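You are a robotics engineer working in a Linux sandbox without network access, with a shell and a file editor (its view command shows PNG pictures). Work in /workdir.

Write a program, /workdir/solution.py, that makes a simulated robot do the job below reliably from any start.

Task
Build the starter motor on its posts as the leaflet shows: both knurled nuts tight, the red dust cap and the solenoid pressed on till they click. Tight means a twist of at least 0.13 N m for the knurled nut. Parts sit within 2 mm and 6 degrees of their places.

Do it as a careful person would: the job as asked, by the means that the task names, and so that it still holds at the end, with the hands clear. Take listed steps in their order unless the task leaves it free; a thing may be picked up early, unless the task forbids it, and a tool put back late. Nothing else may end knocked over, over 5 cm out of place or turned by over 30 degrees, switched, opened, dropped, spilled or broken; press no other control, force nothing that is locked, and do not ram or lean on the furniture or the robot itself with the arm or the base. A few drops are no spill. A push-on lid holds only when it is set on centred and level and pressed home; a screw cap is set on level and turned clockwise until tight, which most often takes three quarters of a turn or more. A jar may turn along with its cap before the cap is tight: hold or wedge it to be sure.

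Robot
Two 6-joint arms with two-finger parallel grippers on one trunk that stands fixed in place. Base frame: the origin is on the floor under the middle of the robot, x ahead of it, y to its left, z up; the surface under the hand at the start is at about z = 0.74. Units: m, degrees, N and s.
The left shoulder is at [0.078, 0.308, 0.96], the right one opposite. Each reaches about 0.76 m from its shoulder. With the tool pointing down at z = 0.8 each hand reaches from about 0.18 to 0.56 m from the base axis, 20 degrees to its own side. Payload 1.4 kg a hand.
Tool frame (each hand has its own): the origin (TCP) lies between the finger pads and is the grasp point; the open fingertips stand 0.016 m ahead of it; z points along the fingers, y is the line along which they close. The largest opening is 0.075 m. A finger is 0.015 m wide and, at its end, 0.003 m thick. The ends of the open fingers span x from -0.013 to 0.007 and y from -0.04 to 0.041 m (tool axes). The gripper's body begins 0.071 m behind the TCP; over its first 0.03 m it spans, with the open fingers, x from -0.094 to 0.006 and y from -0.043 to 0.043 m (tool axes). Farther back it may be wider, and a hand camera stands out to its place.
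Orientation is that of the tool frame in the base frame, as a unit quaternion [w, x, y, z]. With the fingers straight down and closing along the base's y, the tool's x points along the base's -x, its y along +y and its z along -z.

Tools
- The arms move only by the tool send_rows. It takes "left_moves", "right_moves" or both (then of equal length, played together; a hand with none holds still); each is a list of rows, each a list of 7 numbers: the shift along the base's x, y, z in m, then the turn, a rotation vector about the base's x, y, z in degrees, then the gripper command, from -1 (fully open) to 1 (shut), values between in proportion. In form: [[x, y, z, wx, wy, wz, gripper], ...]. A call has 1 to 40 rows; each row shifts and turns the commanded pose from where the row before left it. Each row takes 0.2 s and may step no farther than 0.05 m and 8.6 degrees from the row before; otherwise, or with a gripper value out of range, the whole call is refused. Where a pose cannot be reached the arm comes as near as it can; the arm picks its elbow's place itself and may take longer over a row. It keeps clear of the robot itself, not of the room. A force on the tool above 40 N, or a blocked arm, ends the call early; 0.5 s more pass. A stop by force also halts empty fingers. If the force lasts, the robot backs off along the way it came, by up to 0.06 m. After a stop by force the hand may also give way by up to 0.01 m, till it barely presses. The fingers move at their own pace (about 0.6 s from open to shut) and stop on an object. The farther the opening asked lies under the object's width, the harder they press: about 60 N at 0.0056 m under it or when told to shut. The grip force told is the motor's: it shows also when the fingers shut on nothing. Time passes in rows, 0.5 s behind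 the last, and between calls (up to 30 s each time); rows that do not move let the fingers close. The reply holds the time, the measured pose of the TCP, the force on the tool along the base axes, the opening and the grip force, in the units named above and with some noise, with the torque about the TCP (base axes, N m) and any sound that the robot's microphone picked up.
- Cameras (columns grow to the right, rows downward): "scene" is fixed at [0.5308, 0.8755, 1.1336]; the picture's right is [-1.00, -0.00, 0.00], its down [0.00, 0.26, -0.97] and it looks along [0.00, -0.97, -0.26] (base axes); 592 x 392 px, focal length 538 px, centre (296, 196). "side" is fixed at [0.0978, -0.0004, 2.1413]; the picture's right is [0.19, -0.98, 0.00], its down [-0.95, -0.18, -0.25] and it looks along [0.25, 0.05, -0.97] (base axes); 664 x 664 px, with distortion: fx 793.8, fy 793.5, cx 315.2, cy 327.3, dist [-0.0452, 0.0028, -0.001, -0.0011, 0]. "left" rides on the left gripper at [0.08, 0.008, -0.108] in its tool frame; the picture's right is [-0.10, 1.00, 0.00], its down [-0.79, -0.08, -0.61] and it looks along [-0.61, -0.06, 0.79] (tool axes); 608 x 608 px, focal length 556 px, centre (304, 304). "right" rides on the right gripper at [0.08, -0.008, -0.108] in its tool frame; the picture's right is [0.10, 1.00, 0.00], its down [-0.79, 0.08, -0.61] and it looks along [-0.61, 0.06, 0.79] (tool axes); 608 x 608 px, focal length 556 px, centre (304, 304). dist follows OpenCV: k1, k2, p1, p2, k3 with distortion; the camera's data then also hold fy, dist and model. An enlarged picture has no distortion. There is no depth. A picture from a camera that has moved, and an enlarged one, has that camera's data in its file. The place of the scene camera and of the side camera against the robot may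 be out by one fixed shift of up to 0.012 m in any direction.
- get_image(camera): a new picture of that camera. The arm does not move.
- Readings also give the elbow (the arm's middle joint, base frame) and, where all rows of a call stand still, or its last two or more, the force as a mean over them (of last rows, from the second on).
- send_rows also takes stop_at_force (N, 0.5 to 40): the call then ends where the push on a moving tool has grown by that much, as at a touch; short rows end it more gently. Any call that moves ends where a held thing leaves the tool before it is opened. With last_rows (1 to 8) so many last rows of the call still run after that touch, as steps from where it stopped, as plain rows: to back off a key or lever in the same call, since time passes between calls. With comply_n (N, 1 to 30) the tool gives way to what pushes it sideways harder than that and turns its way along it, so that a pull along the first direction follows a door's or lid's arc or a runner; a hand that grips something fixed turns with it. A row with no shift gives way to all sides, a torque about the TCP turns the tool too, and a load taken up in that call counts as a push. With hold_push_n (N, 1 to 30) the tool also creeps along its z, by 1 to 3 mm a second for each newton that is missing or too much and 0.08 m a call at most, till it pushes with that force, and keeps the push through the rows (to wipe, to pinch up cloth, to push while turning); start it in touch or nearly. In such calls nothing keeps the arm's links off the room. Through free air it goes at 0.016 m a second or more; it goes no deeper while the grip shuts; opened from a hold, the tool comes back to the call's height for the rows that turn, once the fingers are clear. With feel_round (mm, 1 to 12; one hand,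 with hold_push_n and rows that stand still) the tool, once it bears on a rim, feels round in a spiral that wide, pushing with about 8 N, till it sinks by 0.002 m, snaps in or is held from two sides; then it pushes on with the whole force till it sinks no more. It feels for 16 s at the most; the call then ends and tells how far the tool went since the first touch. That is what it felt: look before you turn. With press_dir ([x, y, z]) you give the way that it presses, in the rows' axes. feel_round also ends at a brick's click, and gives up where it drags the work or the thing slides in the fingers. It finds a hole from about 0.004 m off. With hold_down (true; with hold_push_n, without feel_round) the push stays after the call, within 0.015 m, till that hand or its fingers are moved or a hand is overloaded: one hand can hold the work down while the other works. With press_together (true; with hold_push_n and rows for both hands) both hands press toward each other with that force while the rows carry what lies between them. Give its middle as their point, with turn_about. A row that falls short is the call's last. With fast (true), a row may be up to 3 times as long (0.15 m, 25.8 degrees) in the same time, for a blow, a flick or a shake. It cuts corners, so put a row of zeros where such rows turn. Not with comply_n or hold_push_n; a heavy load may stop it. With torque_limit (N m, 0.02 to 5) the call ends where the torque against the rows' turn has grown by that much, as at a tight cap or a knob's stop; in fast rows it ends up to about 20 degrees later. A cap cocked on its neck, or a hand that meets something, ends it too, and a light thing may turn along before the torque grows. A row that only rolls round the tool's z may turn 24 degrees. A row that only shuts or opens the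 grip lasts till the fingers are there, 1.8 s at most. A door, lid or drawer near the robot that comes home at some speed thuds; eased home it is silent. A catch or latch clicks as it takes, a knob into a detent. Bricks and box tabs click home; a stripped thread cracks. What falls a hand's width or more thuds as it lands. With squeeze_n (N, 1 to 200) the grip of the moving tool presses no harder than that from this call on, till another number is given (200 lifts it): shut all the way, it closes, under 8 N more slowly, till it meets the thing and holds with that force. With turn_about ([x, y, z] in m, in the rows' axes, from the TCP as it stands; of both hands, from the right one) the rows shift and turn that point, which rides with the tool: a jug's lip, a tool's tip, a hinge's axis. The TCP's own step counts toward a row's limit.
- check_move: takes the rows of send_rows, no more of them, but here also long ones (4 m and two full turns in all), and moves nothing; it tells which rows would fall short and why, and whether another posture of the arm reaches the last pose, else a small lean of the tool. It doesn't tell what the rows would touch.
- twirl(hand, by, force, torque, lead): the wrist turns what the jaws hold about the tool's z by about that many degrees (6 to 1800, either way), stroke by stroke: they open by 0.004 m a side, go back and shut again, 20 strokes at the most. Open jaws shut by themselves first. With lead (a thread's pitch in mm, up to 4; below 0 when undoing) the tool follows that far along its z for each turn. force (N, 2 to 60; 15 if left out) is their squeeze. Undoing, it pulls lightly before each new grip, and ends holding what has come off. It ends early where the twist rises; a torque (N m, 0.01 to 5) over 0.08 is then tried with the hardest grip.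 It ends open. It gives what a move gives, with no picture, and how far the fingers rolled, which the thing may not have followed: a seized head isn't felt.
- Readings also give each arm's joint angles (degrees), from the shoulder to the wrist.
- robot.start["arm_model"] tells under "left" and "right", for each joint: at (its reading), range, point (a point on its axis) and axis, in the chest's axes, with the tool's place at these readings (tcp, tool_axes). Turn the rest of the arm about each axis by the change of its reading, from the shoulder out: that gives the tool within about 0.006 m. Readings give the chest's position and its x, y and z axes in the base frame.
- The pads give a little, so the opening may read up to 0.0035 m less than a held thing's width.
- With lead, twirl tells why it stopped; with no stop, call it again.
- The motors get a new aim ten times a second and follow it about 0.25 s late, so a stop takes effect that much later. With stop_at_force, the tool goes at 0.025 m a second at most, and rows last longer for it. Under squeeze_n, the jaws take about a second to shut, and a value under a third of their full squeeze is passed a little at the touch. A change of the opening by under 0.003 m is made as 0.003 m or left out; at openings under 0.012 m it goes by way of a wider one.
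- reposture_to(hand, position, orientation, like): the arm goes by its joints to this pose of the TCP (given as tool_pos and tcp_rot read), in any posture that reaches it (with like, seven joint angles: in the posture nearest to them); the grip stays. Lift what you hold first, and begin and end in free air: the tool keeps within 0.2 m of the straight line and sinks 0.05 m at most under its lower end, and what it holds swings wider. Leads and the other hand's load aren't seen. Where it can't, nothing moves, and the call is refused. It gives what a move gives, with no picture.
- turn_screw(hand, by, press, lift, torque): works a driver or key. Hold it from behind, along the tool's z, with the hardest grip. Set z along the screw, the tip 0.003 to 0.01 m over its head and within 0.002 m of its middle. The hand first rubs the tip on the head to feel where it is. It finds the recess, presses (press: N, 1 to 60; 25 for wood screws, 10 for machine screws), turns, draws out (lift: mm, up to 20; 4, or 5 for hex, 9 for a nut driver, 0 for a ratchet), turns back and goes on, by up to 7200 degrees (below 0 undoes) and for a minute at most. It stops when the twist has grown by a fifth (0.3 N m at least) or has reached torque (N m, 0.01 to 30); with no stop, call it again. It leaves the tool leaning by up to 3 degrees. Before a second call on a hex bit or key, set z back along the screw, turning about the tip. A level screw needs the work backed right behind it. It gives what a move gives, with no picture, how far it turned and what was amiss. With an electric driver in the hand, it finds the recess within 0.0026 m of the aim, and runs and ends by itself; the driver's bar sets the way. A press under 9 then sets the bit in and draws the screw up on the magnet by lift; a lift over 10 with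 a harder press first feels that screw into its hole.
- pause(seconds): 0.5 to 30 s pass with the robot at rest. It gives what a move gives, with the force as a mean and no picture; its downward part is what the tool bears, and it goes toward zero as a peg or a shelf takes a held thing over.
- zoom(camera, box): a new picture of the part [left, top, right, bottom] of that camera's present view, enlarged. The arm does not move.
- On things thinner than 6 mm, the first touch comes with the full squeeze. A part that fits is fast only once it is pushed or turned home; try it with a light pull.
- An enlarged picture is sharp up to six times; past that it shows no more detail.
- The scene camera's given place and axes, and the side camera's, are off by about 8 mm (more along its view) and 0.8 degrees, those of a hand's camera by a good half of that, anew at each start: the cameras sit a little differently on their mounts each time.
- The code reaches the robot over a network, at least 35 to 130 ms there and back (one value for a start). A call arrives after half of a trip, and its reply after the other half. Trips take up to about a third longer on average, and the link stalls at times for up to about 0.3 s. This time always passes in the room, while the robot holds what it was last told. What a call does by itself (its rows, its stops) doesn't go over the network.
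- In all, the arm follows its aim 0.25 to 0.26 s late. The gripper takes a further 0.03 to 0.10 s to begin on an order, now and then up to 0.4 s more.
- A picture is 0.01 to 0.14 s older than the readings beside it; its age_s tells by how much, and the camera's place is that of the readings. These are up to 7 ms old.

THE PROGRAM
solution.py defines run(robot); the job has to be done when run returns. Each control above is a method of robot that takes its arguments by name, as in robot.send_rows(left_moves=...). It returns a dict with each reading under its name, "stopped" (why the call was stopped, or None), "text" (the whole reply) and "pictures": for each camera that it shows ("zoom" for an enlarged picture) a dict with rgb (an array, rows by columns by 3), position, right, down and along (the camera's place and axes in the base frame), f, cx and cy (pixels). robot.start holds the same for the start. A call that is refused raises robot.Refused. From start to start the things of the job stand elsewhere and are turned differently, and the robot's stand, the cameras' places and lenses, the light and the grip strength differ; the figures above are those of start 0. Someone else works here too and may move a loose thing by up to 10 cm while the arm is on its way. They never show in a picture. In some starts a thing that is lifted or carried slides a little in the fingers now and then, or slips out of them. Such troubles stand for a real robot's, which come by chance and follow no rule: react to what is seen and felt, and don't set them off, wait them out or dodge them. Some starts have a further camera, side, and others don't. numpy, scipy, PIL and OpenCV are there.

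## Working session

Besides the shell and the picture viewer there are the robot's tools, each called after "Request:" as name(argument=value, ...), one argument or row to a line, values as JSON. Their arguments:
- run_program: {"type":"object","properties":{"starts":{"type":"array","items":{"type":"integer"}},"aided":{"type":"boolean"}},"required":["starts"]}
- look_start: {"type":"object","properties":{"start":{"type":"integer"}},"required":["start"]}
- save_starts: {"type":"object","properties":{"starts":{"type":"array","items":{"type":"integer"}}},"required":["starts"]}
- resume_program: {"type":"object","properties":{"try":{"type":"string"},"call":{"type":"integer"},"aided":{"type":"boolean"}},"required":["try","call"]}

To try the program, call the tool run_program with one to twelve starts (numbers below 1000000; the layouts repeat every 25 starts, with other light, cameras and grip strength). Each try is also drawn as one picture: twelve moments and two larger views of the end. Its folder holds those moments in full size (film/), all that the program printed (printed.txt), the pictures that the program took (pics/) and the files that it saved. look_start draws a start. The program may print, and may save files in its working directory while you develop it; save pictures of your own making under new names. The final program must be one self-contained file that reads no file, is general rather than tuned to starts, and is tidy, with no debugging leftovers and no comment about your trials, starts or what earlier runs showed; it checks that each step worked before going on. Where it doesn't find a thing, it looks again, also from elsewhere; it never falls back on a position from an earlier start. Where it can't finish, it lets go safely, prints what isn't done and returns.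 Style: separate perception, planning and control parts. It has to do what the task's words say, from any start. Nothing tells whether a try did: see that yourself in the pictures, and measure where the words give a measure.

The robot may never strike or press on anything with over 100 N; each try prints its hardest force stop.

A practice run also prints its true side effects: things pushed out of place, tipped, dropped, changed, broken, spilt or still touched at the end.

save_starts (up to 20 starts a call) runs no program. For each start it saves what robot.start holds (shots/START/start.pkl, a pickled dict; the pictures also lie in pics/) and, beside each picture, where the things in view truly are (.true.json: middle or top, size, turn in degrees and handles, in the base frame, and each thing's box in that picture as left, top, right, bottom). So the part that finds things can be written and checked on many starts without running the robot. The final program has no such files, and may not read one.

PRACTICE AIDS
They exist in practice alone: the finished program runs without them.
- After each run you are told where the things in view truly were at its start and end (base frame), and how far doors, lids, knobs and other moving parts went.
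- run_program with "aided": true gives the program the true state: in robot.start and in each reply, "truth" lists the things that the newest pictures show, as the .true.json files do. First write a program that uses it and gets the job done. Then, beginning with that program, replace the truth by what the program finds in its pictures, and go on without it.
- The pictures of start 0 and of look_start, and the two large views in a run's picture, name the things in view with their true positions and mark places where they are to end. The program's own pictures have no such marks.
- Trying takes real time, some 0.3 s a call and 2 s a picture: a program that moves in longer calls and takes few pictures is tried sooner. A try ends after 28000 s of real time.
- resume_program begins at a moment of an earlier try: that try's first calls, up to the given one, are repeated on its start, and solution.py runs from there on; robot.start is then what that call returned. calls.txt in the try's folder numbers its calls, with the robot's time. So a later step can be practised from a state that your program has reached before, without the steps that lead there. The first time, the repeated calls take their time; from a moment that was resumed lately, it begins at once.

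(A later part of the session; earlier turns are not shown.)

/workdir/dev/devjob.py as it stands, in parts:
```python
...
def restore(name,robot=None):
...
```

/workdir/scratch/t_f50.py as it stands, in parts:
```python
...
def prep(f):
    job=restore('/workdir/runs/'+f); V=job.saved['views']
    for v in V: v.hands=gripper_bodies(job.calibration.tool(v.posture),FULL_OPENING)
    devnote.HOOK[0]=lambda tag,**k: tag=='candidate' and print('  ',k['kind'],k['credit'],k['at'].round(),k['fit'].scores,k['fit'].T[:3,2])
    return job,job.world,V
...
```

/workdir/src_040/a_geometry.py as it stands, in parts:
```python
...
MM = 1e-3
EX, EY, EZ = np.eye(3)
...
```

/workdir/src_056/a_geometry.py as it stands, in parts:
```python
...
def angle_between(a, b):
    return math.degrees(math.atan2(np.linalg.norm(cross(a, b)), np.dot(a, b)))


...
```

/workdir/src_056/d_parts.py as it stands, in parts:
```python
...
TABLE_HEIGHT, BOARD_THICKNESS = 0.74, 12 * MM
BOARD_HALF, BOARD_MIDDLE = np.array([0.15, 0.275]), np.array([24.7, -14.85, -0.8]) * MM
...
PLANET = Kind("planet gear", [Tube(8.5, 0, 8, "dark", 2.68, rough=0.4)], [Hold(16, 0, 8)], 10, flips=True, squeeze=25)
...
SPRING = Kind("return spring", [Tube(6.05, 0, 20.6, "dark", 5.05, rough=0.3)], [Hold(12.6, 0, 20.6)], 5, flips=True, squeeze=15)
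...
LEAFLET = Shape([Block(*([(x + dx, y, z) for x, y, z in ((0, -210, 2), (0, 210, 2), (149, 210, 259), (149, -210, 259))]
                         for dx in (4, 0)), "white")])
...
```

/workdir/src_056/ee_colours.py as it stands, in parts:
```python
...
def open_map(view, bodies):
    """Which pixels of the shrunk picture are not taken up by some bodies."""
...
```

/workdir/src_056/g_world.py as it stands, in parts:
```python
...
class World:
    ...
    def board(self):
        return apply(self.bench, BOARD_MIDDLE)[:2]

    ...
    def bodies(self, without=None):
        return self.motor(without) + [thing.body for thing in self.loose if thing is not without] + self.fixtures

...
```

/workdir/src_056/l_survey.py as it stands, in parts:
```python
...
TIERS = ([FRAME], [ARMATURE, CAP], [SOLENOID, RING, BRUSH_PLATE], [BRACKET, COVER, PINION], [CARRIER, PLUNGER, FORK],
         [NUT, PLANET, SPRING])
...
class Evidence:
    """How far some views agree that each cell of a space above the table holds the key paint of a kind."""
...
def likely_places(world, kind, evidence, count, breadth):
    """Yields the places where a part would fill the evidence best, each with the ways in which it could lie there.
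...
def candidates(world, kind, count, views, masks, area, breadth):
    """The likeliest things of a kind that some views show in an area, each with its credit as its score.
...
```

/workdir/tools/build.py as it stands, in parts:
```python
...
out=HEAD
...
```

```bash
cd /workdir && cp solution_056.py solution.py; grep "spring\|found\|FOUND" runs/058_start123/notes.txt | cut -c1-900; grep "planet gear\|found\|FOUND" runs/058_start115/notes.txt | cut -c1-900; cat src/ee_colours.py | sed -n '1,56p;70,127p'
```

```text
 54 71.1 candidate kind return spring credit 0.64 at [157.13 415.29 745.65] score [0.62 0.66] n [103  52]
 55 71.1 candidate kind return spring credit 0.41 at [415.74 160.56 758.23] score [0.44 0.4  0.49] n [112 112 111]
 56 71.1 candidate kind return spring credit 0.44 at [455.2   21.37 757.8 ] score [0.42 0.49 0.43] n [111 112  78]
 57 71.1 found missing [] doubtful [('field frame', np.float64(0.31)), ('ring gear', np.float64(0.52)), ('end bracket', np.float64(0.35))]
 65 118.8 found missing [] doubtful []
 66 118.8 found missing [] doubtful []
FOUND armature 0.73 [336 347 791] t0, dust cap 0.63 [ 205 -276  746] t0, solenoid 0.78 [ 334 -182  773] t90, brush plate 0.68 [347 177 759] t0, pinion drive 0.77 [202 -13 773] t0, gear cover plate 0.70 [528 161 746] t0, shift fork 0.70 [465 -89 760] t0, solenoid plunger 0.66 [215 161 774] t0, planet carrier 0.63 [ 508 -230  773] t0, planet gear 0.88 [455  23 756] t0, knurled nut 0.85 [ 268 -127  758] t0, knurled nut 0.85 [ 476 -171  758] t0, planet gear 0.80 [414 159 756] t0, planet gear 0.79 [ 270 -291  745] t8, return spring 0.64 [157 415 747] t98, field frame 0.69 [524 357 770] t90, ring gear 0.53 [195 283 762] t0, end bracket 0.76 [355 268 764] t0
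 51 80.5 candidate kind planet gear credit 0.82 at [ 337.2  -114.47  743.36] score [0.75 0.86 0.83] n [103 103 104]
 52 80.5 candidate kind planet gear credit 0.72 at [ 350.16 -210.81  742.79] score [0.46 0.86 0.86] n [112 104 103]
 53 80.5 candidate kind planet gear credit 0.66 at [350.54  19.99 746.34] score [0.71 0.57 0.69] n [103 103 104]
 54 80.5 candidate kind planet gear credit 0.45 at [320.08  86.29 746.14] score [0.35 0.44 0.55] n [ 93 104 103]
 55 80.5 candidate kind planet gear credit 0.42 at [353.47  19.01 757.9 ] score [0.7  0.21 0.61] n [ 66 103 104]
 59 80.5 found missing [] doubtful [('field frame', np.float64(0.61)), ('dust cap', np.float64(0.75)), ('planet carrier', np.float64(0.61))]
 63 144.0 found missing [] doubtful []
 64 144.0 found missing [] doubtful []
FOUND armature 0.74 [555 414 790] t0, solenoid 0.88 [641 -60 772] t90, ring gear 0.80 [384 286 761] t0, brush plate 0.74 [481 218 758] t0, gear cover plate 0.84 [330 204 748] t11, pinion drive 0.81 [474 -78 772] t0, end bracket 0.74 [500 321 763] t0, solenoid plunger 0.69 [326 -37 761] t0, shift fork 0.68 [690 324 747] t0, knurled nut 0.93 [406 -86 757] t0, knurled nut 0.90 [372  96 757] t0, return spring 0.82 [322  84 749] t0, planet gear 0.82 [ 337 -114  743] t0, planet gear 0.72 [ 350 -211  743] t0, planet gear 0.66 [351  20 747] t90, field frame 0.73 [709 134 769] t90, dust cap 0.85 [ 623 -135  757] t0, planet carrier 0.73 [ 692 -186  772] t0
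from e_fitting import *

# For each paint its tint (log red and log blue against green), how far that spreads, and the range of its log
# brightness, all as a camera shows them once its balance has been set by the board.
PAINTS = {"board": (-0.165, 0.2, 0.04, -0.6, 0.35), "wood": (0.167, -0.2, 0.04, -0.6, 0.4),
          "white": (0.04, 0.02, 0.07, -0.25, 1), "steel": (0.035, 0.05, 0.1, -0.6, 1), "dark": (0.02, 0.07, 0.13, -1.7, 0),
          "black": (0, 0.1, 0.13, -3, -0.9), "brass": (0.15, -0.44, 0.11, -1.1, 1), "gold": (0.27, -0.68, 0.16, -1.2, 1),
          "copper": (0.6, -0.43, 0.17, -1.5, 1), "brown": (0.75, -0.28, 0.13, -1.3, 1), "blue": (-0.46, 0.62, 0.15, -1.6, 1),
          "red": (1.15, 0, 0.25, -1.7, 1)}
SHRINK, GLARE = 2, math.log(247 + 12)


def log_colours(view):
    """The logs of red, green and blue in the shrunk picture."""
    image = cv2.resize(view.rgb, None, fx=1 / SHRINK, fy=1 / SHRINK, interpolation=cv2.INTER_AREA)
    return np.log(image.astype(np.float32) + 12).transpose(2, 0, 1)


def likeness(colours, balance, paint):
    """How much some log colours are like a paint, from 0 to 1. A channel in glare may be brighter than it shows."""
    red, blue, spread, darkest, brightest = PAINTS[paint]
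    tint = np.float32([red + balance[0], 0, blue + balance[1]])
    levels, glaring = colours - tint[:, None, None], colours > GLARE
    r, g, b = np.where(glaring & ~glaring.all(0), levels.max(0), levels)
    light = (r + g + b + tint.sum()) / 3 - balance[2]
    return np.exp(-0.5 * (((r - g) ** 2 + (b - g) ** 2) / spread ** 2 + ((light - light.clip(darkest, brightest)) / 0.15) ** 2))


def paint_map(view, paint):
    """How surely each pixel of the shrunk picture shows a paint rather than the ground or something else."""
    if paint not in view.paint_maps:
        colours = log_colours(view)
        mine = likeness(colours, view.balance, paint)
        ground = sum(likeness(colours, view.balance, name) for name in ("board", "wood") if name != paint)
        view.paint_maps[paint] = (mine / (mine + 3 * ground + 0.08) * 255).astype(np.uint8)
    return view.paint_maps[paint]


def open_map(view, bodies):
    """Which pixels of the shrunk picture are not taken up by some bodies."""
    mask = np.full(tuple(view.size[::-1] // SHRINK), 255, np.uint8)
    for shape, T in [*bodies, *view.hands]:
        for points in shape.hulls():
            points = apply(T, points)
            points = points[(points - view.eye) @ view.camera[:3, 2] > 0.01]
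            if len(points) > 2:
                cv2.fillConvexPoly(mask, cv2.convexHull((view.project(points) / SHRINK).clip(-9000, 9000).astype(np.int32)), 0)
    return cv2.erode(mask, np.ones((3, 3), np.uint8))


def look_up(image, view, points):
    """The values (0 to 1) of a shrunk map at some points; 0 outside the picture."""
    pixels = (view.project(points.reshape(-1, 3)) / SHRINK).clip(-1, view.size // SHRINK).astype(int) + 1
    return np.pad(image, 1)[pixels[:, 1], pixels[:, 0]].reshape(points.shape[:-1]) / 255



def paints_seen(kind, T, views, occluders):
    """For each paint of a part at a pose: how surely the views show it at points where they should.

    Steel walls are left out, since they only mirror the ground."""
    shape, seen = kind.shape, {}
    for view in views:
        eye = apply(inv(T), view.eye)
        depth, solid = shape.cast(eye, shape.bulk())
        met = np.isfinite(depth)
        local = eye + (shape.bulk()[met] - eye) * depth[met, None]
        paints = np.array(shape.paints)[solid[met]]
        if kind is FRAME:
            paints[LABEL.covers(local)] = "white"
        points = apply(T, local)
        shown = view.shows(view.project(points)) & ~hidden(view.eye, points, [*occluders, *view.hands])
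        shown &= (paints != "steel") | (shape.distance(local + T[2, :3] * MM) > 0.4 * MM)
        for paint in set(paints[shown].tolist()):
            seen.setdefault(paint, []).extend(look_up(paint_map(view, paint), view, points[shown & (paints == paint)]))
    return list(seen.values())


def paint_share(kind, T, views, occluders):
    """How much of what the views would show of a part at a pose has that part's paints."""
    return np.mean(sum(paints_seen(kind, T, views, occluders), []) or 0.0)


def least_paint_share(kind, T, views, occluders):
    """The same for that one of its main paints which shows the least."""
    seen = paints_seen(kind, T, views, occluders)
    return min((np.mean(values) for values in seen if len(values) > 0.3 * max(map(len, seen))), default=0.0)


def label_turn(fit, views, occluders):
    """The turn that brings the label of a fitted field frame to where some views show it, whether the frame has to go
    end for end as well, and whether the views leave no doubt of that turn."""
    turns, heights = np.arange(-180, 180, 3), np.arange(19.5, 61) * MM
    normals = np.array([heading(LABEL.middle + a) for a in turns])
    votes = np.zeros((len(turns), len(heights)))
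    for view, T in zip(views, fit.seen_at):
        points = apply(T, normals[:, None] * LABEL.r + np.outer(heights, EZ))
        facing = ((view.eye - points) * (normals @ T[:3, :3].T)[:, None]).sum(2) / np.linalg.norm(view.eye - points, axis=2)
        pixels = view.project(points)
        shown = (facing > 0.15) & view.shows(pixels)
        shown[shown] = ~hidden(view.eye, points[shown], [*occluders, *view.hands])
        columns, rows = pixels.clip(0, view.size - 1).astype(int).transpose(2, 0, 1)
        light = np.log(view.rgb[rows, columns].mean(2) + 12)
        plain = shown & (np.abs(heights - FRAME.height / 2) > 14 * MM)
        light -= (light * plain).sum(1, keepdims=True) / np.maximum(plain.sum(1, keepdims=True), 1)
        votes += np.clip(4 * light - 1, -1, 1) * shown * facing * (plain.sum(1, keepdims=True) > 2)
    band = (heights > LABEL.z0) & (heights < LABEL.z1)
    windows = np.abs(wrap(turns[:, None] - turns)) < LABEL.half
    ways = [windows @ votes[:, rows].mean(1) - 0.01 * np.abs(turns) for rows in (band, band[::-1])]
    likelier = int(fit.T[2, 2] < -0.7)
    flip = 1 - likelier if ways[1 - likelier].max() > 1.1 * max(ways[likelier].max(), 0) + 0.3 else likelier
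    merits = ways[flip]
    best = turns[merits.argmax()]
    return best, flip, merits.max() > max(merits[np.abs(wrap(turns - best)) > 10].max() + 0.5, 0.5)
```

```bash
cd /workdir && ls runs/058_start123/find* runs/058_start115/find*; cat > scratch/t_ph.py <<'E'
from t_f50 import *
def probe(f,kind,views=None):
    job,w,V=prep(f); V=V[:views]; area=job.saved['area']; ref=restore('/workdir/runs/'+f.split('/')[0]+'/s0.pkl').world.loose
    devnote.HOOK[0]=lambda tag,**k: tag=='candidate' and print('  cand',k['credit'],k['at'].round(),k['fit'].scores,k['fit'].T[:3,2])
    w.loose=[t for t in ref if t.kind not in TIERS[-1]]; print(f,len(V),area.ravel()/MM,(w.board[0]-BOARD_HALF[0])/MM)
    masks=[open_map(v,[b for b in w.bodies() if b[0] is not LEAFLET]) for v in V]
    ev=Evidence(kind,V,masks,area,w.board_top-BOARD_THICKNESS); out=[]
    for ways in likely_places(w,kind,ev,16,1):
        R,m,me=ways[0]; out.append('%s t%.0f %.2f'%((m[me.argmax()][:2]/MM).round(),angle_between(R[:,2],EZ),me.max()))
    print(' | '.join(out)); t0=time.time()
    print([((t.middle/MM).round(),round(float(t.score),2)) for t in candidates(w,kind,1 if kind is SPRING else 3,V,masks,area,1)],time.time()-t0)
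if __name__=='__main__':
    import glob
    for r,k in (('058_start123',SPRING),('058_start115',PLANET),('058_start123',PLANET),('058_start115',SPRING)):
        probe(glob.glob('/workdir/runs/%s/find*.pkl'%r)[0].split('runs/')[1],k)
E
cd scratch && python3 t_ph.py
```

```text
runs/058_start115/find064.pkl
runs/058_start123/find066.pkl
058_start123/find066.pkl 25 [ 155.   -447.52  645.44  532.48] 195.4440414474939
[453.  22.] t0 0.44 | [ 270. -290.] t0 0.45 | [413. 157.] t0 0.43 | [158. 415.] t90 0.39 | [318.  27.] t0 0.32 | [ 168. -350.] t0 0.36 | [ 168. -363.] t0 0.35 | [ 170. -375.] t0 0.22 | [165. 295.] t0 0.28 | [313.  27.] t0 0.26 | [ 155. -338.] t0 0.26 | [ 173. -373.] t0 0.21 | [ 175. -400.] t0 0.25 | [175. -63.] t0 0.25 | [193. -90.] t0 0.19 | [353.  52.] t0 0.22
  cand 0.64 [157. 415. 746.] [0.63 0.66] [-0.01  0.99 -0.15]
  cand 0.41 [416. 161. 758.] [0.45 0.4  0.48] [0.85 0.52 0.13]
  cand 0.41 [457.  23. 758.] [0.36 0.49 0.46] [-0.97  0.18 -0.15]
[(array([157., 415., 747.]), 0.64), (array([416., 161., 759.]), 0.41), (array([457.,  23., 759.]), 0.41)] 1.2807636260986328
058_start115/find064.pkl 25 [ 275.   -396.2   805.59  583.8 ] 355.5878024372807
[ 350. -211.] t0 0.59 | [ 338. -114.] t0 0.56 | [350.  21.] t90 0.53 | [320.  86.] t90 0.50 | [275. 561.] t90 0.40 | [353.  16.] t0 0.30 | [480.  79.] t0 0.30 | [473.  84.] t90 0.36 | [635. -81.] t0 0.26 | [463.  89.] t0 0.27 | [ 345. -204.] t0 0.25 | [760. 114.] t0 0.26 | [643. -79.] t0 0.32 | [ 333. -121.] t0 0.28 | [625. -91.] t90 0.31 | [660. -66.] t90 0.31
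  cand 0.81 [ 337. -114.  743.] [0.75 0.86 0.83] [-0.05  0.06  1.  ]
  cand 0.72 [ 350. -211.  743.] [0.45 0.85 0.87] [0.04 0.1  0.99]
  cand 0.66 [351.  20. 746.] [0.71 0.57 0.69] [-0.99 -0.06  0.12]
  cand 0.45 [320.  86. 746.] [0.35 0.44 0.56] [0.53 0.85 0.03]
  cand 0.4 [353.  19. 758.] [0.67 0.2  0.61] [-0.97 -0.    0.24]
[(array([ 337., -114.,  743.]), 0.81), (array([ 350., -211.,  743.]), 0.72), (array([351.,  20., 747.]), 0.66), (array([320.,  86., 747.]), 0.45), (array([353.,  19., 758.]), 0.4)] 1.4355905055999756
058_start123/find066.pkl 25 [ 155.   -447.52  645.44  532.48] 195.4440414474939
[455.  22.] t0 0.59 | [415. 157.] t0 0.58 | [ 273. -293.] t0 0.56 | [ 170. -373.] t90 0.40 | [448.  22.] t90 0.40 | [175. -58.] t90 0.39 | [ 268. -285.] t0 0.29 | [325.  27.] t0 0.34 | [ 165. -353.] t90 0.38 | [ 168. -363.] t90 0.37 | [408. 157.] t90 0.35 | [345.  47.] t0 0.27 | [165. 292.] t0 0.33 | [ 155. -345.] t90 0.34 | [315.  27.] t0 0.28 | [450.  30.] t0 0.27
  cand 0.88 [455.  23. 756.] [0.83 0.88 0.93] [ 0.11 -0.01  0.99]
  cand 0.79 [ 270. -291.  745.] [0.9  0.83 0.48] [ 0.14 -0.01  0.99]
  cand 0.8 [414. 159. 756.] [0.9  0.85 0.68] [0.09 0.02 1.  ]
  cand 0.41 [176. -60. 748.] [0.59] [ 0.45  0.89 -0.03]
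  cand 0.54 [451.  22. 761.] [0.37 0.66 0.57] [ 0.91  0.41 -0.03]
[(array([455.,  23., 756.]), 0.88), (array([ 270., -291.,  745.]), 0.79), (array([414., 159., 756.]), 0.8), (array([176., -60., 748.]), 0.41), (array([451.,  22., 760.]), 0.54)] 1.519118070602417
058_start115/find064.pkl 25 [ 275.   -396.2   805.59  583.8 ] 355.5878024372807
[ 338. -116.] t0 0.43 | [ 350. -211.] t0 0.45 | [320.  86.] t0 0.46 | [350.  21.] t0 0.36 | [275. 564.] t90 0.35 | [478.  79.] t0 0.31 | [355.  21.] t0 0.23 | [645. -84.] t90 0.29 | [635. -91.] t0 0.18 | [473.  79.] t0 0.25 | [505.  76.] t0 0.25 | [ 350. -219.] t0 0.20 | [ 295. -256.] t0 0.21 | [775. 124.] t0 0.17 | [ 295. -281.] t0 0.23 | [510.  64.] t0 0.23
  cand 0.81 [322.  84. 749.] [0.83 0.79 0.82] [ 0.04 -0.03  1.  ]
  cand 0.41 [ 349. -209.  745.] [0.41 0.39 0.44] [-0.59  0.81 -0.  ]
  cand 0.64 [274. 565. 745.] [0.64] [0.14 0.99 0.08]
[(array([322.,  84., 749.]), 0.81), (array([ 349., -209.,  745.]), 0.41), (array([274., 565., 745.]), 0.64)] 1.0450718402862549
```

```bash
cd /workdir; wc -l src/*.py; cat src/l_survey.py src/mm_scout.py
```

```text
   106 src/a_geometry.py
    89 src/b_kinematics.py
   300 src/c_solids.py
   179 src/d_parts.py
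     2 src/devnote.py
   274 src/e_fitting.py
   127 src/ee_colours.py
   132 src/f_calibration.py
   281 src/g_world.py
   418 src/h_grasps.py
   365 src/i_routes.py
   289 src/j_arms.py
   255 src/k_sight.py
   337 src/l_survey.py
   119 src/m_mover.py
   138 src/mm_scout.py
   202 src/n_handling.py
   435 src/o_insertion.py
   215 src/p_job.py
  4263 total
from k_sight import *

CELL = 2.5 * MM
LEAST_CREDIT, CLEAR_CREDIT = 0.3, 0.52
# Parts are looked for in this order. Those of one tier may look alike, and compete for what is seen.
TIERS = ([FRAME], [ARMATURE, CAP], [SOLENOID, RING, BRUSH_PLATE], [BRACKET, COVER, PINION], [CARRIER, PLUNGER, FORK],
         [NUT, PLANET, SPRING])
KEY_PAINTS = {kind: kind.shape.paints[:1] for kind in KINDS} | {ARMATURE: ["copper"], PINION: ["brass", "dark"], SOLENOID: ["brass", "black"]}
# Parts that look much the same when they are turned end for end about a point at some height of their axis.
TURNING_HEIGHTS = {kind: kind.height / 2 for kind in (NUT, CAP, RING)} | {PINION: 24.25 * MM}


def board_from_afar(view):
    """The middle of the board as a fixed camera shows it."""
    xs, ys = np.meshgrid(np.arange(0.1, 0.8, 0.004), np.arange(-0.45, 0.5, 0.004), indexing="ij")
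    points = np.dstack([xs, ys, 0 * xs + TABLE_HEIGHT + BOARD_THICKNESS])
    pixels = view.project(points).astype(np.float32)
    top = cv2.remap(view.rgb, pixels[..., 0], pixels[..., 1], cv2.INTER_LINEAR).astype(float) + 10
    blueness = top[..., 2] / top[..., 0] * (top[..., 1] > 55)
    blue = (blueness > min(1.25, 0.88 * np.percentile(blueness, 90))).astype(np.float32)
    cover = cv2.GaussianBlur(cv2.blur(blue, (137, 75), borderType=cv2.BORDER_CONSTANT), (0, 0), 3)
    return points.reshape(-1, 3)[cover.argmax()]


def housing_from_afar(view):
    starts, near = [], board_from_afar(view)
    for yaw in range(0, 360, 10):
        T = pose(turn(EZ, yaw), near)
        merit, shift = slide_search(HOUSING, T, view, 70, grain=1.5, most=200)
        starts.append((merit, slid(T, view, shift, apply(T, HOUSING.middle))))
    starts.sort(key=lambda start: -start[0])
    return max((fit_pose(HOUSING, T, [view], stiffness(40, (1, 1, 8)), slack=5) for _, T in starts[:4]),
               key=lambda fit: fit.score)


def coverage(view, points, bodies):
    """How well a view shows what is at some points, from 0 to 1."""
    shown = cv2.erode(open_map(view, bodies), np.ones((25, 25), np.uint8), borderValue=0)
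    return look_up(shown, view, points) * np.minimum(0.45 / np.linalg.norm(points - view.eye, axis=-1), 1) ** 2


def find_table(views, world):
    """The corners of the stretch of the table on which parts can lie: from its near edge to the leaflet's foot."""
    xs, ys = np.meshgrid(np.arange(0.05, 0.85, CELL), np.arange(-0.55, 0.55, 4 * CELL), indexing="ij")
    points = np.dstack([xs, ys, 0 * xs + world.board_top - BOARD_THICKNESS])
    shown = [look_up(open_map(view, []), view, points) for view in views]
    ground = sum(free * look_up(paint_map(view, paint), view, points) for view, free in zip(views, shown) for paint in ("board", "wood"))
    edge = xs[((ground - 0.3 * sum(shown)) / (sum(shown) + 0.1)).sum(1).cumsum().argmin(), 0]
    return np.array([(min(edge, world.board[0] - BOARD_HALF[0]) - 0.01, world.board[1] - 0.49), world.board + (0.3, 0.49)])


def find_leaflet(views, world):
    """The pose of the leaflet, which leans on its stand behind the board."""
    foot = pose(world.bench[:3, :3], [*world.board, world.board_top - BOARD_THICKNESS])
    shifts = np.array(list(itertools.product(np.arange(0.195, 0.32, 0.007), np.arange(-0.1, 0.1, 0.007), [0])))
    a, b, _, d = LEAFLET.solids[0].top
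    across, up = (grid.ravel() for grid in np.meshgrid(np.linspace(-0.14, 1.14, 20), np.linspace(-0.15, 0.9, 12)))
    points = apply(foot, a + np.outer(across, b - a) + np.outer(up, d - a) + shifts[:, None])
    signs = np.where((across > 0) & (across < 1) & (up > 0), 1, -1)
    votes = sum(look_up(open_map(view, world.motor()), view, points)
                * (look_up(cv2.dilate(paint_map(view, "white"), np.ones((5, 5), np.uint8)), view, points) - 0.5) @ signs for view in views)

    def fitted(T, rounds=3):
        fit = fit_pose(LEAFLET, T, views, stiffness((10, 10, 1), (0.2, 1.5, 3)), world.motor(), 8, np.zeros(3))
        return fitted(fit.T, rounds - 1) if rounds > 1 else fit

    starts = [foot @ pose(turn(EZ, yaw), shifts[votes.argmax()] + EY * aside * MM) for yaw in (-4, 4) for aside in (-14, 0, 14)]
    return max(map(fitted, starts), key=lambda fit: fit.score).T


class Evidence:
    """How far some views agree that each cell of a space above the table holds the key paint of a kind."""

    def __init__(self, kind, views, masks, area, table):
        self.corner = np.r_[area[0], table - 3 * CELL]
        self.size = np.r_[(area[1] - area[0]) / CELL, (2 * kind.shape.radius + BOARD_THICKNESS) / CELL + 6].astype(int)
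        sums = np.zeros((*self.size[::-1], 2), np.float32)
        for view, mask in zip(views, masks):
            image = np.max([paint_map(view, paint) for paint in KEY_PAINTS[kind]], 0)
            image = cv2.blur(np.dstack([np.minimum(image, mask), mask]), (2, 2), anchor=(0, 0))
            lens = np.array([[view.f, 0, view.centre[0] - SHRINK], [0, view.f, view.centre[1] - SHRINK], [0, 0, SHRINK]])
            projection = lens @ inv(view.camera)[:3] @ pose(np.eye(3) * CELL, self.corner)
            for k, layer in enumerate(sums):
                layer += cv2.warpPerspective(image, np.c_[projection[:, :2], projection[:, 2:] @ [k, 1]], tuple(self.size[:2].tolist()),
                                             flags=cv2.WARP_INVERSE_MAP | cv2.INTER_NEAREST)
        self.cells = np.ascontiguousarray((sums[..., 0] / (sums[..., 1] + 100)).T)

    def at(self, middles, offsets):
        """For each of some middles the mean evidence at some offsets from it."""
        cells = ((middles[:, None] - self.corner + offsets) / CELL + 0.5).astype(np.int32)
        return self.cells.take(np.ravel_multi_index(cells.T, self.size, mode="clip")).mean(0)

    def spots(self, world, reach):
        """Places on the table within some reach of which there is something, but for those behind the leaflet's foot."""
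        found = cv2.dilate((self.cells[:, :, 3:].max(2) > 0.45).astype(np.uint8), np.ones((2 * int(reach / CELL) + 1,) * 2, np.uint8))
        spots = np.argwhere(found) * CELL + self.corner[:2]
        x, y, _ = apply(inv(world.leaflet), np.c_[spots, spots[:, 0]]).T
        return spots[(x < 0) | (np.abs(y) > 0.215)]


def attitudes(kind):
    """The ways in which a part can rest on level ground, but for turns that hardly show."""
    turns = range(0, kind.period, 15) if kind in (FORK, BRACKET, BRUSH_PLATE) else [0]
    ways = [turn(EZ, a) @ turn(EY, tilt) for tilt in ([0] if kind.flips else [0, 195 if kind is FORK else 180]) for a in turns]
    if kind.lying_tilt or kind.sides:
        turns = range(0, 180 if kind.flips else 360, 10 if kind.height > 50 * MM else 20)
        ways += [turn(EZ, a) @ turn(EY, kind.lying_tilt or 90) @ turn(EZ, 180 - side) for a in turns for side in kind.sides or [180]]
    return ways


def rest_heights(world, shape, R, spots):
    """The height of a shape's middle when it is let down, turned by R, on the table, and on the board at some spots."""
    axes = world.bench[:3, :3]
    points = (shape.skin - shape.middle) @ R.T @ axes
    points = points[np.argsort(points[:, 2])]
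    points = points[points[:, 2] < points[0, 2] + BOARD_THICKNESS + 3 * MM]
    points = points[np.sort(np.unique(np.floor(points[:, :2] / (4 * MM)) @ [1, 999], return_index=True)[1])]
    local = (spots - world.board) @ axes[:2, :2]
    over = np.ones((len(spots), len(points)), bool)
    for k in (0, 1):
        places, rows = np.unique(np.round(local[:, k] / MM), return_inverse=True)
        over &= (np.abs(places[:, None] * MM + points[:, k]) < BOARD_HALF[k] - MM)[rows]
    return world.board_top - BOARD_THICKNESS - points[0, 2], over.any(1) * (world.board_top - points[over.argmax(1), 2])


def resting_places(world, kind, spots):
    """Attitudes of a part, each with the places of its middle at which it could rest so: level, or off the board's edge."""
    local = (spots - world.board) @ world.bench[:2, :2]
    for R in attitudes(kind):
        table, board = rest_heights(world, kind.shape, R, spots)
        yield R, np.c_[spots, np.maximum(table, board)][world.on_board(spots, 5 * MM) | (board < table + 4 * MM)]
        for axis, side in itertools.product((0, 1), (-1, 1)):
            outward, beyond = world.bench[:3, axis] * side, local[:, axis] * side - BOARD_HALF[axis]
            within = kind.shape.radius if kind is CARRIER else 4 * MM
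            near = spots[(beyond > -within) & (beyond < kind.shape.radius) & (np.abs(local[:, 1 - axis]) < BOARD_HALF[1 - axis] + 10 * MM)]
            if len(near) and (R[2, 2] > 0.9 and kind.stands or R[2, 2] < -0.9 and not kind.period or abs(R[:, 2] @ outward) > 0.3):
                for leaning in (turn(cross(EZ, outward), tilt) @ R for tilt in (13, 20, 28, 38)):
                    table, board = rest_heights(world, kind.shape, leaning, near)
                    yield leaning, np.c_[near, np.maximum(table, board)][np.abs(board - table + MM) < 3 * MM]


@functools.lru_cache(256)
def telling_points(kind, up):
    """Points, from its middle, at which a part shows its key paint when a direction of it is up, and points round those."""
    shape = Shape([solid for solid in kind.shape.solids if getattr(solid, "paint", None) in KEY_PAINTS[kind]])
    inside, outside = shape.bulk(), shape.bulk(3.0, 6.0)
    if KEY_PAINTS[kind][0] in ("steel", "copper", "brown"):
        inside = shape.bulk(-2.0, 0.0, 600)
        inside = inside[np.isinf(kind.shape.cast(shape.middle + up, inside + np.array(up) * 3 * MM)[0])]
        outside = outside[np.argsort(np.linalg.norm(outside[:, None] - inside, axis=2).min(1))[:100]]
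    return [np.random.default_rng(0).permutation(points)[:40] - kind.shape.middle for points in (inside, outside)]


def likely_places(world, kind, evidence, count, breadth):
    """Yields the places where a part would fill the evidence best, each with the ways in which it could lie there.

    A way is an attitude, places for the part's middle, and how well it would fill the evidence at each."""
    shape, ways = kind.shape, []
    for R, middles in resting_places(world, kind, evidence.spots(world, shape.radius / 3)):
        inside, outside = (points @ R.T for points in telling_points(kind, tuple(R[2].round())))
        for some, least in ((3, 0.12), (9, 0.25)):
            middles = middles[evidence.at(middles, inside[:some]) > least]
        if len(middles):
            ways.append((R, middles, evidence.at(middles, inside) - 0.85 * evidence.at(middles, outside)))
    for _ in range(count if ways else 0):
        _, middles, merits = max(ways, key=lambda way: way[2].max())
        middle, best, here = middles[merits.argmax()], merits.max(), []
        if best < 0.06:
            return
        for R, middles, merits in ways:
            distances = np.linalg.norm(middles - middle, axis=1)
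            near = (distances < 0.4 * breadth * shape.radius + 4 * MM) & (merits > 0.4 * best - 0.05)
            if near.any():
                here.append((R, middles[near], merits[near]))
            merits[distances < 0.8 * shape.radius] = -1
        yield sorted(here, key=lambda way: -way[2].max() - 0.1 * (way[0][2, 2] > 0.999))[:30 * breadth ** 2]


def way_poses(shape, R, middles):
    poses = np.tile(pose(R), (len(middles), 1, 1))
    poses[:, :3, 3] = middles - R @ shape.middle
    return poses


def likeliest_ways(shape, ways, views, occluders, count=5):
    """Those poses among some ways of lying whose edges some views bear out best, and how well they do."""
    starts = []
    for R, middles, merits in ways:
        poses = way_poses(shape, R, middles)
        edges = [seen_edges(shape, poses[merits.argmax()], view, occluders, 80) for view in views]
        borne = sum(pose_merits(shape, poses, view, some, 1.6) for view, some in zip(views, edges))
        merits = borne / (sum(len(some[0]) for some in edges) + 20) + 0.25 * merits
        starts.append((merits.max(), poses[merits.argmax()]))
    starts.sort(key=lambda start: -start[0])
    return starts[0][0], [T for _, T in starts[:count] + [start for start in starts[count:] if start[1][2, 2] > 0.999][:2]]


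def best_views(shape, T, views, masks, count=3):
    """Those views that show the most of a shape, from different sides."""
    points, middle = apply(T, shape.bulk(count=50)), apply(T, shape.middle)
    shares = np.array([look_up(mask, view, points).mean() for view, mask in zip(views, masks)])
    merits = shares ** 2 / np.sqrt([view.pixel_size(middle) for view in views])
    lines = np.array([unit(view.eye - middle) for view in views])
    chosen = []
    while len(chosen) < count and shares[merits.argmax()] > 0.3 and merits.max() > 0:
        chosen.append(merits.argmax())
        merits *= np.clip(0.5 + np.linalg.norm(lines - lines[chosen[-1]], axis=1), 0, 1)
        merits[chosen[-1]] = 0
    return [views[k] for k in chosen]


def other_ways(kind, T):
    """Poses that differ from one only in ways that hardly show: turned about the axis, or end for end."""
    turns = spins(wrap(np.arange(0, kind.period, 12), kind.period)) if kind.period and kind is not FORK else np.eye(4)[None]
    if kind in TURNING_HEIGHTS:
        turns = np.concatenate([turns, pose(turn(EX, 180), EZ * 2 * TURNING_HEIGHTS[kind]) @ turns])
    return T @ turns


def refined(kind, T, views, occluders, prior):
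    """The best fit of a part among the ways in which it may lie where it was found. The way given wins a close call."""
    if kind is FRAME:
        return fit_part(kind, T, views, prior, occluders, 1.5)
    given, *others = other_ways(kind, T)
    if len(others) > 3:
        others.sort(key=lambda T: -support(kind, fit_pose(kind.shape, T, views, prior, occluders, 0.3, most=250), views, occluders))
    fits = [fit_pose(kind.shape, T, views, prior, occluders, 1.5) for T in [given, *others[:3]]]
    return max(fits, key=lambda fit: support(kind, fit, views, occluders) * (1.03 if fit is fits[0] else 1))


def painted(kind, fit, views, occluders):
    shares = [paint_share(kind, T, [view], occluders) for view, T in zip(views, fit.seen_at)]
    return np.average(shares, weights=fit.counts + 1e-6)


def support(kind, fit, views, occluders):
    """How much speaks for one fit of a part against others. Parts seldom lie upside down."""
    return (fit.score - 0.25) * math.sqrt(fit.count) * painted(kind, fit, views, occluders) * (1 - 0.06 * (fit.T[2, 2] < -0.7))


def credit_for(kind, fit, views, occluders):
    """How well both the edges and the colours of some views bear out a part at a fitted pose."""
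    return fit.score * min(painted(kind, fit, views, occluders) / 0.7, 1) * min(fit.count / 60, 1)


def grounded(world, kind, T):
    """A fitted pose made level and set on the ground, where it is nearly so."""
    middle, axis = apply(T, kind.shape.middle), T[:3, 2]
    tilt = min((0, kind.lying_tilt, 180), key=lambda tilt: abs(tilt - angle_between(axis, EZ)))
    if abs(tilt - angle_between(axis, EZ)) < 3 + 0.04 / kind.shape.radius:
        T = turned_about(T, aligning(axis, turn(EZ, yaw_of(axis)) @ turn(EY, tilt)[:, 2]), middle)
    drop = middle[2] - np.maximum(*rest_heights(world, kind.shape, T[:3, :3], middle[None, :2]))[0]
    return shifted(T, -EZ * drop * (abs(drop) < 4 * MM))


def pierces_leaflet(world, shape, T):
    foot, _, _, head = LEAFLET.solids[0].top
    x, y, z = (apply(inv(world.leaflet) @ T, shape.skin) - foot * [1, 0, 1]).T
    return ((x - z * head[0] / head[2] > 5 * MM) & (np.abs(y) < abs(foot[1]) - 5 * MM)).any()


def shows_paints(kind, poses, views, occluders):
    return any(least_paint_share(kind, T, views, occluders) > 0.15 for T in poses)


def candidates(world, kind, count, views, masks, area, breadth):
    """The likeliest things of a kind that some views show in an area, each with its credit as its score.

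    A breadth of 2 tries many more places and ways of lying than one of 1."""
    evidence = Evidence(kind, views, masks, area, world.board_top - BOARD_THICKNESS)
    shape, occluders, prior, places, things = kind.shape, world.bodies(), stiffness((4, 4, 1), (6, 6, 15)), [], []
    for ways in likely_places(world, kind, evidence, 4 * (count + 5 * breadth), breadth):
        poses = [way_poses(shape, R, middles)[merits.argmax()] for R, middles, merits in ways[:4]]
        near = best_views(shape, poses[0], views, masks)
        if near and (breadth > 1 or shows_paints(kind, poses, near, occluders)):
            merit, starts = likeliest_ways(shape, ways, near, occluders)
            if shows_paints(kind, poses + starts, near, occluders):
                places.append((merit, starts, near))
        if len(places) == count + 5 * breadth:
            break
    for _, starts, near in sorted(places, key=lambda place: -place[0])[:count + 2 * breadth]:
        if sum(thing.score > 0.62 for thing in things) < count + (kind in TIERS[-1]):
            fit = max((fit_pose(shape, T, near, prior, occluders, 2.5, most=200) for T in starts),
                      key=lambda fit: support(kind, fit, near, occluders))
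            if credit_for(kind, fit, near, occluders) > 0.7 * LEAST_CREDIT and not pierces_leaflet(world, shape, fit.T):
                fit = refined(kind, fit.T, near, occluders, prior)
                things.append(Thing(kind, grounded(world, kind, fit.T), credit_for(kind, fit, near, occluders)))
            note("candidate", kind=kind.name, credit=round(credit_for(kind, fit, near, occluders), 2), at=apply(fit.T, kind.shape.middle) / MM, fit=fit)
    return things


def is_certain(thing, sure, views, world):
    """Whether a part that has been found needs no closer look."""
    if thing.kind is FRAME:
        occluders = world.bodies(without=thing)
        if not label_turn(fit_pose(FRAME.shape, thing.T, views, stiffness(1, 1), occluders, 1.0), views, occluders)[2]:
            return False
    return thing.score > sure + 0.15 * (thing.T[2, 2] < -0.5 and not thing.kind.flips)


def displaced_things(world, views, area):
    """The loose parts of an area that some views show not to be in their places any more."""
    masks, things = [open_map(view, world.motor()) for view in views], []
    for thing in world.loose:
        kind, occluders = thing.kind, world.bodies(without=thing)
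        near = best_views(kind.shape, thing.T, views, masks)
        if near and (area[0] < thing.middle[:2]).all() and (thing.middle[:2] < area[1]).all():
            fit = fit_pose(kind.shape, thing.T, near, stiffness((3, 3, 1), 3), occluders, 2.5, most=200)
            note("still there?", kind=kind.name, credit=round(credit_for(kind, fit, near, occluders), 2), fit=fit)
            if fit.count > 80 and credit_for(kind, fit, near, occluders) < 0.25:
                things.append(thing)
    return things


def overlap(a, b):
    """The larger share of either of two bodies that lies within the other's hull."""
    return max((p[0].hull_distance(apply(inv(p[1]) @ q[1], q[0].bulk(count=50))) < 0).mean() for p, q in ((a, b), (b, a)))


def find_things(world, wanted, views, area, breadth):
    """Adds to the world those of some kinds of things that the views show in an area.

    Returns the kinds not found, and for each of them the likeliest thing that was turned down, if there is one."""
    wanted, hunches = list(wanted), {}
    for tier in TIERS:
        known = [body for body in world.bodies() if body[0] is not LEAFLET]
        masks = [open_map(view, known) for view in views] if set(tier) & set(wanted) else None
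        found = [thing for kind in tier if kind in wanted
                 for thing in candidates(world, kind, wanted.count(kind), views, masks, area, breadth)]
        for thing in sorted(found, key=lambda thing: -thing.score):
            if thing.kind in wanted and all(overlap(thing.body, rival.body) < 0.25 for rival in world.loose):
                if thing.score > (CLEAR_CREDIT if world.is_doubted(thing) else LEAST_CREDIT):
                    wanted.remove(thing.kind)
                    world.loose.append(thing)
                else:
                    hunches.setdefault(thing.kind, thing)
    return wanted, [thing for kind, thing in hunches.items() if kind in wanted]
from m_mover import *

CEILING = Shape([box(-300, 450, -500, 500, 100, 130, "black")])
# A part that has been dropped may roll this much farther along the table than where parts are laid out.
ROLLING = 0.09


class Scout:
    """Looks over the table from above: to calibrate the arms, and to find parts."""

    def __init__(self, job):
        self.rig, self.sight, self.mover, self.world = job.rig, job.sight, job.mover, job.world
        self.calibration, self.views, self.hand, self.table = job.calibration, [], HANDS[1], None
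        self.chance = np.random.default_rng(0)

    def look_at(self, point, radius=0.0, steep=0.85):
        """Adds a view of a point, enlarged to a radius if one is given, from a side from which none has seen it yet."""
        earlier = [unit(point - view.eye) for view in self.views if view.shows(view.project(point), 60)]

        def preference(lines):
            length = np.linalg.norm(lines, axis=1)
            lines = lines / length[:, None]
            repeats = sum(np.exp(-np.square(lines - line).sum(1) / 0.2) for line in earlier)
            return 3 * np.abs(lines[:, 2] + steep) + 8 * np.abs(length - 0.38) + repeats * (1.5 if radius else 0.4)

        hands = sorted(HANDS, key=lambda hand: -SIDE[hand] * point[1] - 0.05 * (hand == self.hand))
        return any(self.go_and_look(hand, point, (0.34, 0.38, 0.42, 0.47), preference, radius) for hand in hands)

    def go_and_look(self, hand, point, distances, preference, radius=0.0):
        """Takes a picture of a point, keeping the hands above whatever may stand on the table unseen."""
        occluders = self.world.motor() + [(HOLDERS, self.world.bench)]
        occluders += [thing.body for thing in self.world.loose if np.linalg.norm(thing.middle - point) > thing.kind.shape.girth]
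        points = point + np.vstack([np.zeros(3), *(heading(a) * radius / 3 for a in QUARTERS)])
        self.world.unseen = [(CEILING, self.world.bench)]
        try:
            self.mover.park(other(hand))
            if not self.mover.look_from(hand, points, distances, preference, occluders):
                return False
        except Lost:
            raise
        except Stuck:
            return False
        finally:
            self.world.unseen = []
        self.hand = hand
        self.views.append(self.sight.picture(hand, point if radius else None, radius))
        return True

    def tour(self, area, count):
        """Adds views of an area, each of the stretch that has been seen the least. Yields them as they are taken."""
        xs, ys = np.meshgrid(*(np.arange(a, b, 0.02) for a, b in area.T), indexing="ij")
        cells = np.dstack([xs, ys, 0 * xs + self.world.board_top])
        tried = np.zeros(xs.shape)
        for _ in range(count):
            seen = sum(coverage(view, cells, self.world.motor()) for view in self.views) + tried
            wants = cv2.GaussianBlur(0.35 ** seen, (0, 0), 3.5, borderType=cv2.BORDER_CONSTANT)
            wants *= (1 + 0.5 * (ys * SIDE[self.hand] > 0)) * self.chance.uniform(0.9, 1.1, xs.shape)
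            point = cells.reshape(-1, 3)[wants.argmax()]
            tried += 0.5 * (np.linalg.norm(cells - point, axis=2) < 0.1)
            if self.look_at(point):
                yield self.views[-1]

    def calibrate(self, scene):
        """Learns where the hands truly are against the bench, from views of the housing and the board."""
        sight, calibration = self.sight, self.calibration
        calibration.guess_bench(housing_from_afar(scene).T)
        self.world.bench = calibration.bench()
        for hand in HANDS:
            sight.learn_fingers(hand, sight.lenses[hand])
        for hand in HANDS:
            views, found = [], 0
            for azimuth, elevation in ((-10, 55), (-60, 70), (-35, 40), (10, 70), (-70, 50), (-30, 60)):
                wanted = 0.3 * (heading(azimuth * SIDE[hand]) * math.cos(math.radians(elevation)) - EZ * math.sin(math.radians(elevation)))
                if found < 3 and self.go_and_look(hand, apply(self.world.bench, [0, -0.015, 0.07]), (0.3, 0.34),
                                                  lambda lines: np.linalg.norm(lines - wanted, axis=1) * 15):
                    views.append(self.views[-1])
                    sight.learn_fingers(hand, views[-1])
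                    found += sight.learn_housing(views[-1])
                    self.world.bench = calibration.bench()
            if found < 2:
                raise Stuck("the housing can't be made out")
            sight.balances[hand] = balance_of(views, self.world.bench)
            for view in views:
                view.balance = sight.balances[hand]
                sight.learn_board(view)

    def survey(self, kinds):
        """Looks over the whole table, calibrating on as it goes, and finds the leaflet and some kinds of parts."""
        world, sight = self.world, self.sight
        for view in self.tour(world.board + np.array([(-0.25, -0.44), (0.3, 0.44)]), 13):
            sight.learn_housing(view)
            sight.learn_board(view)
            world.bench = self.calibration.bench()
        for view in self.views:
            sight.place(view)
        world.leaflet, self.table = find_leaflet(self.views, world), find_table(self.views, world)
        self.find(kinds, self.table)

    def find(self, kinds, area):
        """Finds some kinds of parts in an area, with more views where they are missing or in doubt. Returns those not found."""
        world, known = self.world, list(self.world.loose)
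        for sure, breadth in ((0.62, 1), (0.48, 2), (0, 2)):
            kinds, hunches = find_things(world, kinds, self.views, area, breadth)
            doubtful = [thing for thing in world.loose if thing not in known and sure and not is_certain(thing, sure, self.views, world)]
            note("found", missing=[kind.name for kind in kinds], doubtful=[(thing.kind.name, round(thing.score, 2)) for thing in doubtful])
            if kinds and sure:
                list(self.tour(area, 3))
            for thing in 2 * (doubtful + hunches) if sure else ():
                self.look_at(thing.middle, thing.kind.shape.radius + 30 * MM, 0.7)
            for thing in doubtful:
                world.loose.remove(thing)
                kinds.append(thing.kind)
            known = list(world.loose)
        self.views = []
        return kinds

    def check_board(self):
        """Looks at the motor, which shows it if the board has slid with the parts that stand on it."""
        point = apply(self.world.bench, HOUSING.middle)
        if self.look_at(point):
            self.sight.motor_views([self.hand], point)

    def search(self, kind, near):
        """Looks for a lost part, and for others that have been moved: first near a point if one is given, then all over the table."""
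        self.mover.park_both()
        self.check_board()
        missing, table = [kind], self.table + [[0, -ROLLING], [0, ROLLING]]
        areas = [] if near is None else [(np.clip(near[:2] + [[-0.14], [0.14]], *table), 3)]
        for area, count in areas + [(table, 12)]:
            list(self.tour(area - [[0.04, 0], [0, 0]], count))
            for thing in displaced_things(self.world, self.views, area):
                self.world.loose.remove(thing)
                missing.append(thing.kind)
            missing = self.find(missing, area)
            if not missing:
                return
        self.world.doubted = []
        raise Stuck(f"the {missing[0].name} can't be found")
```

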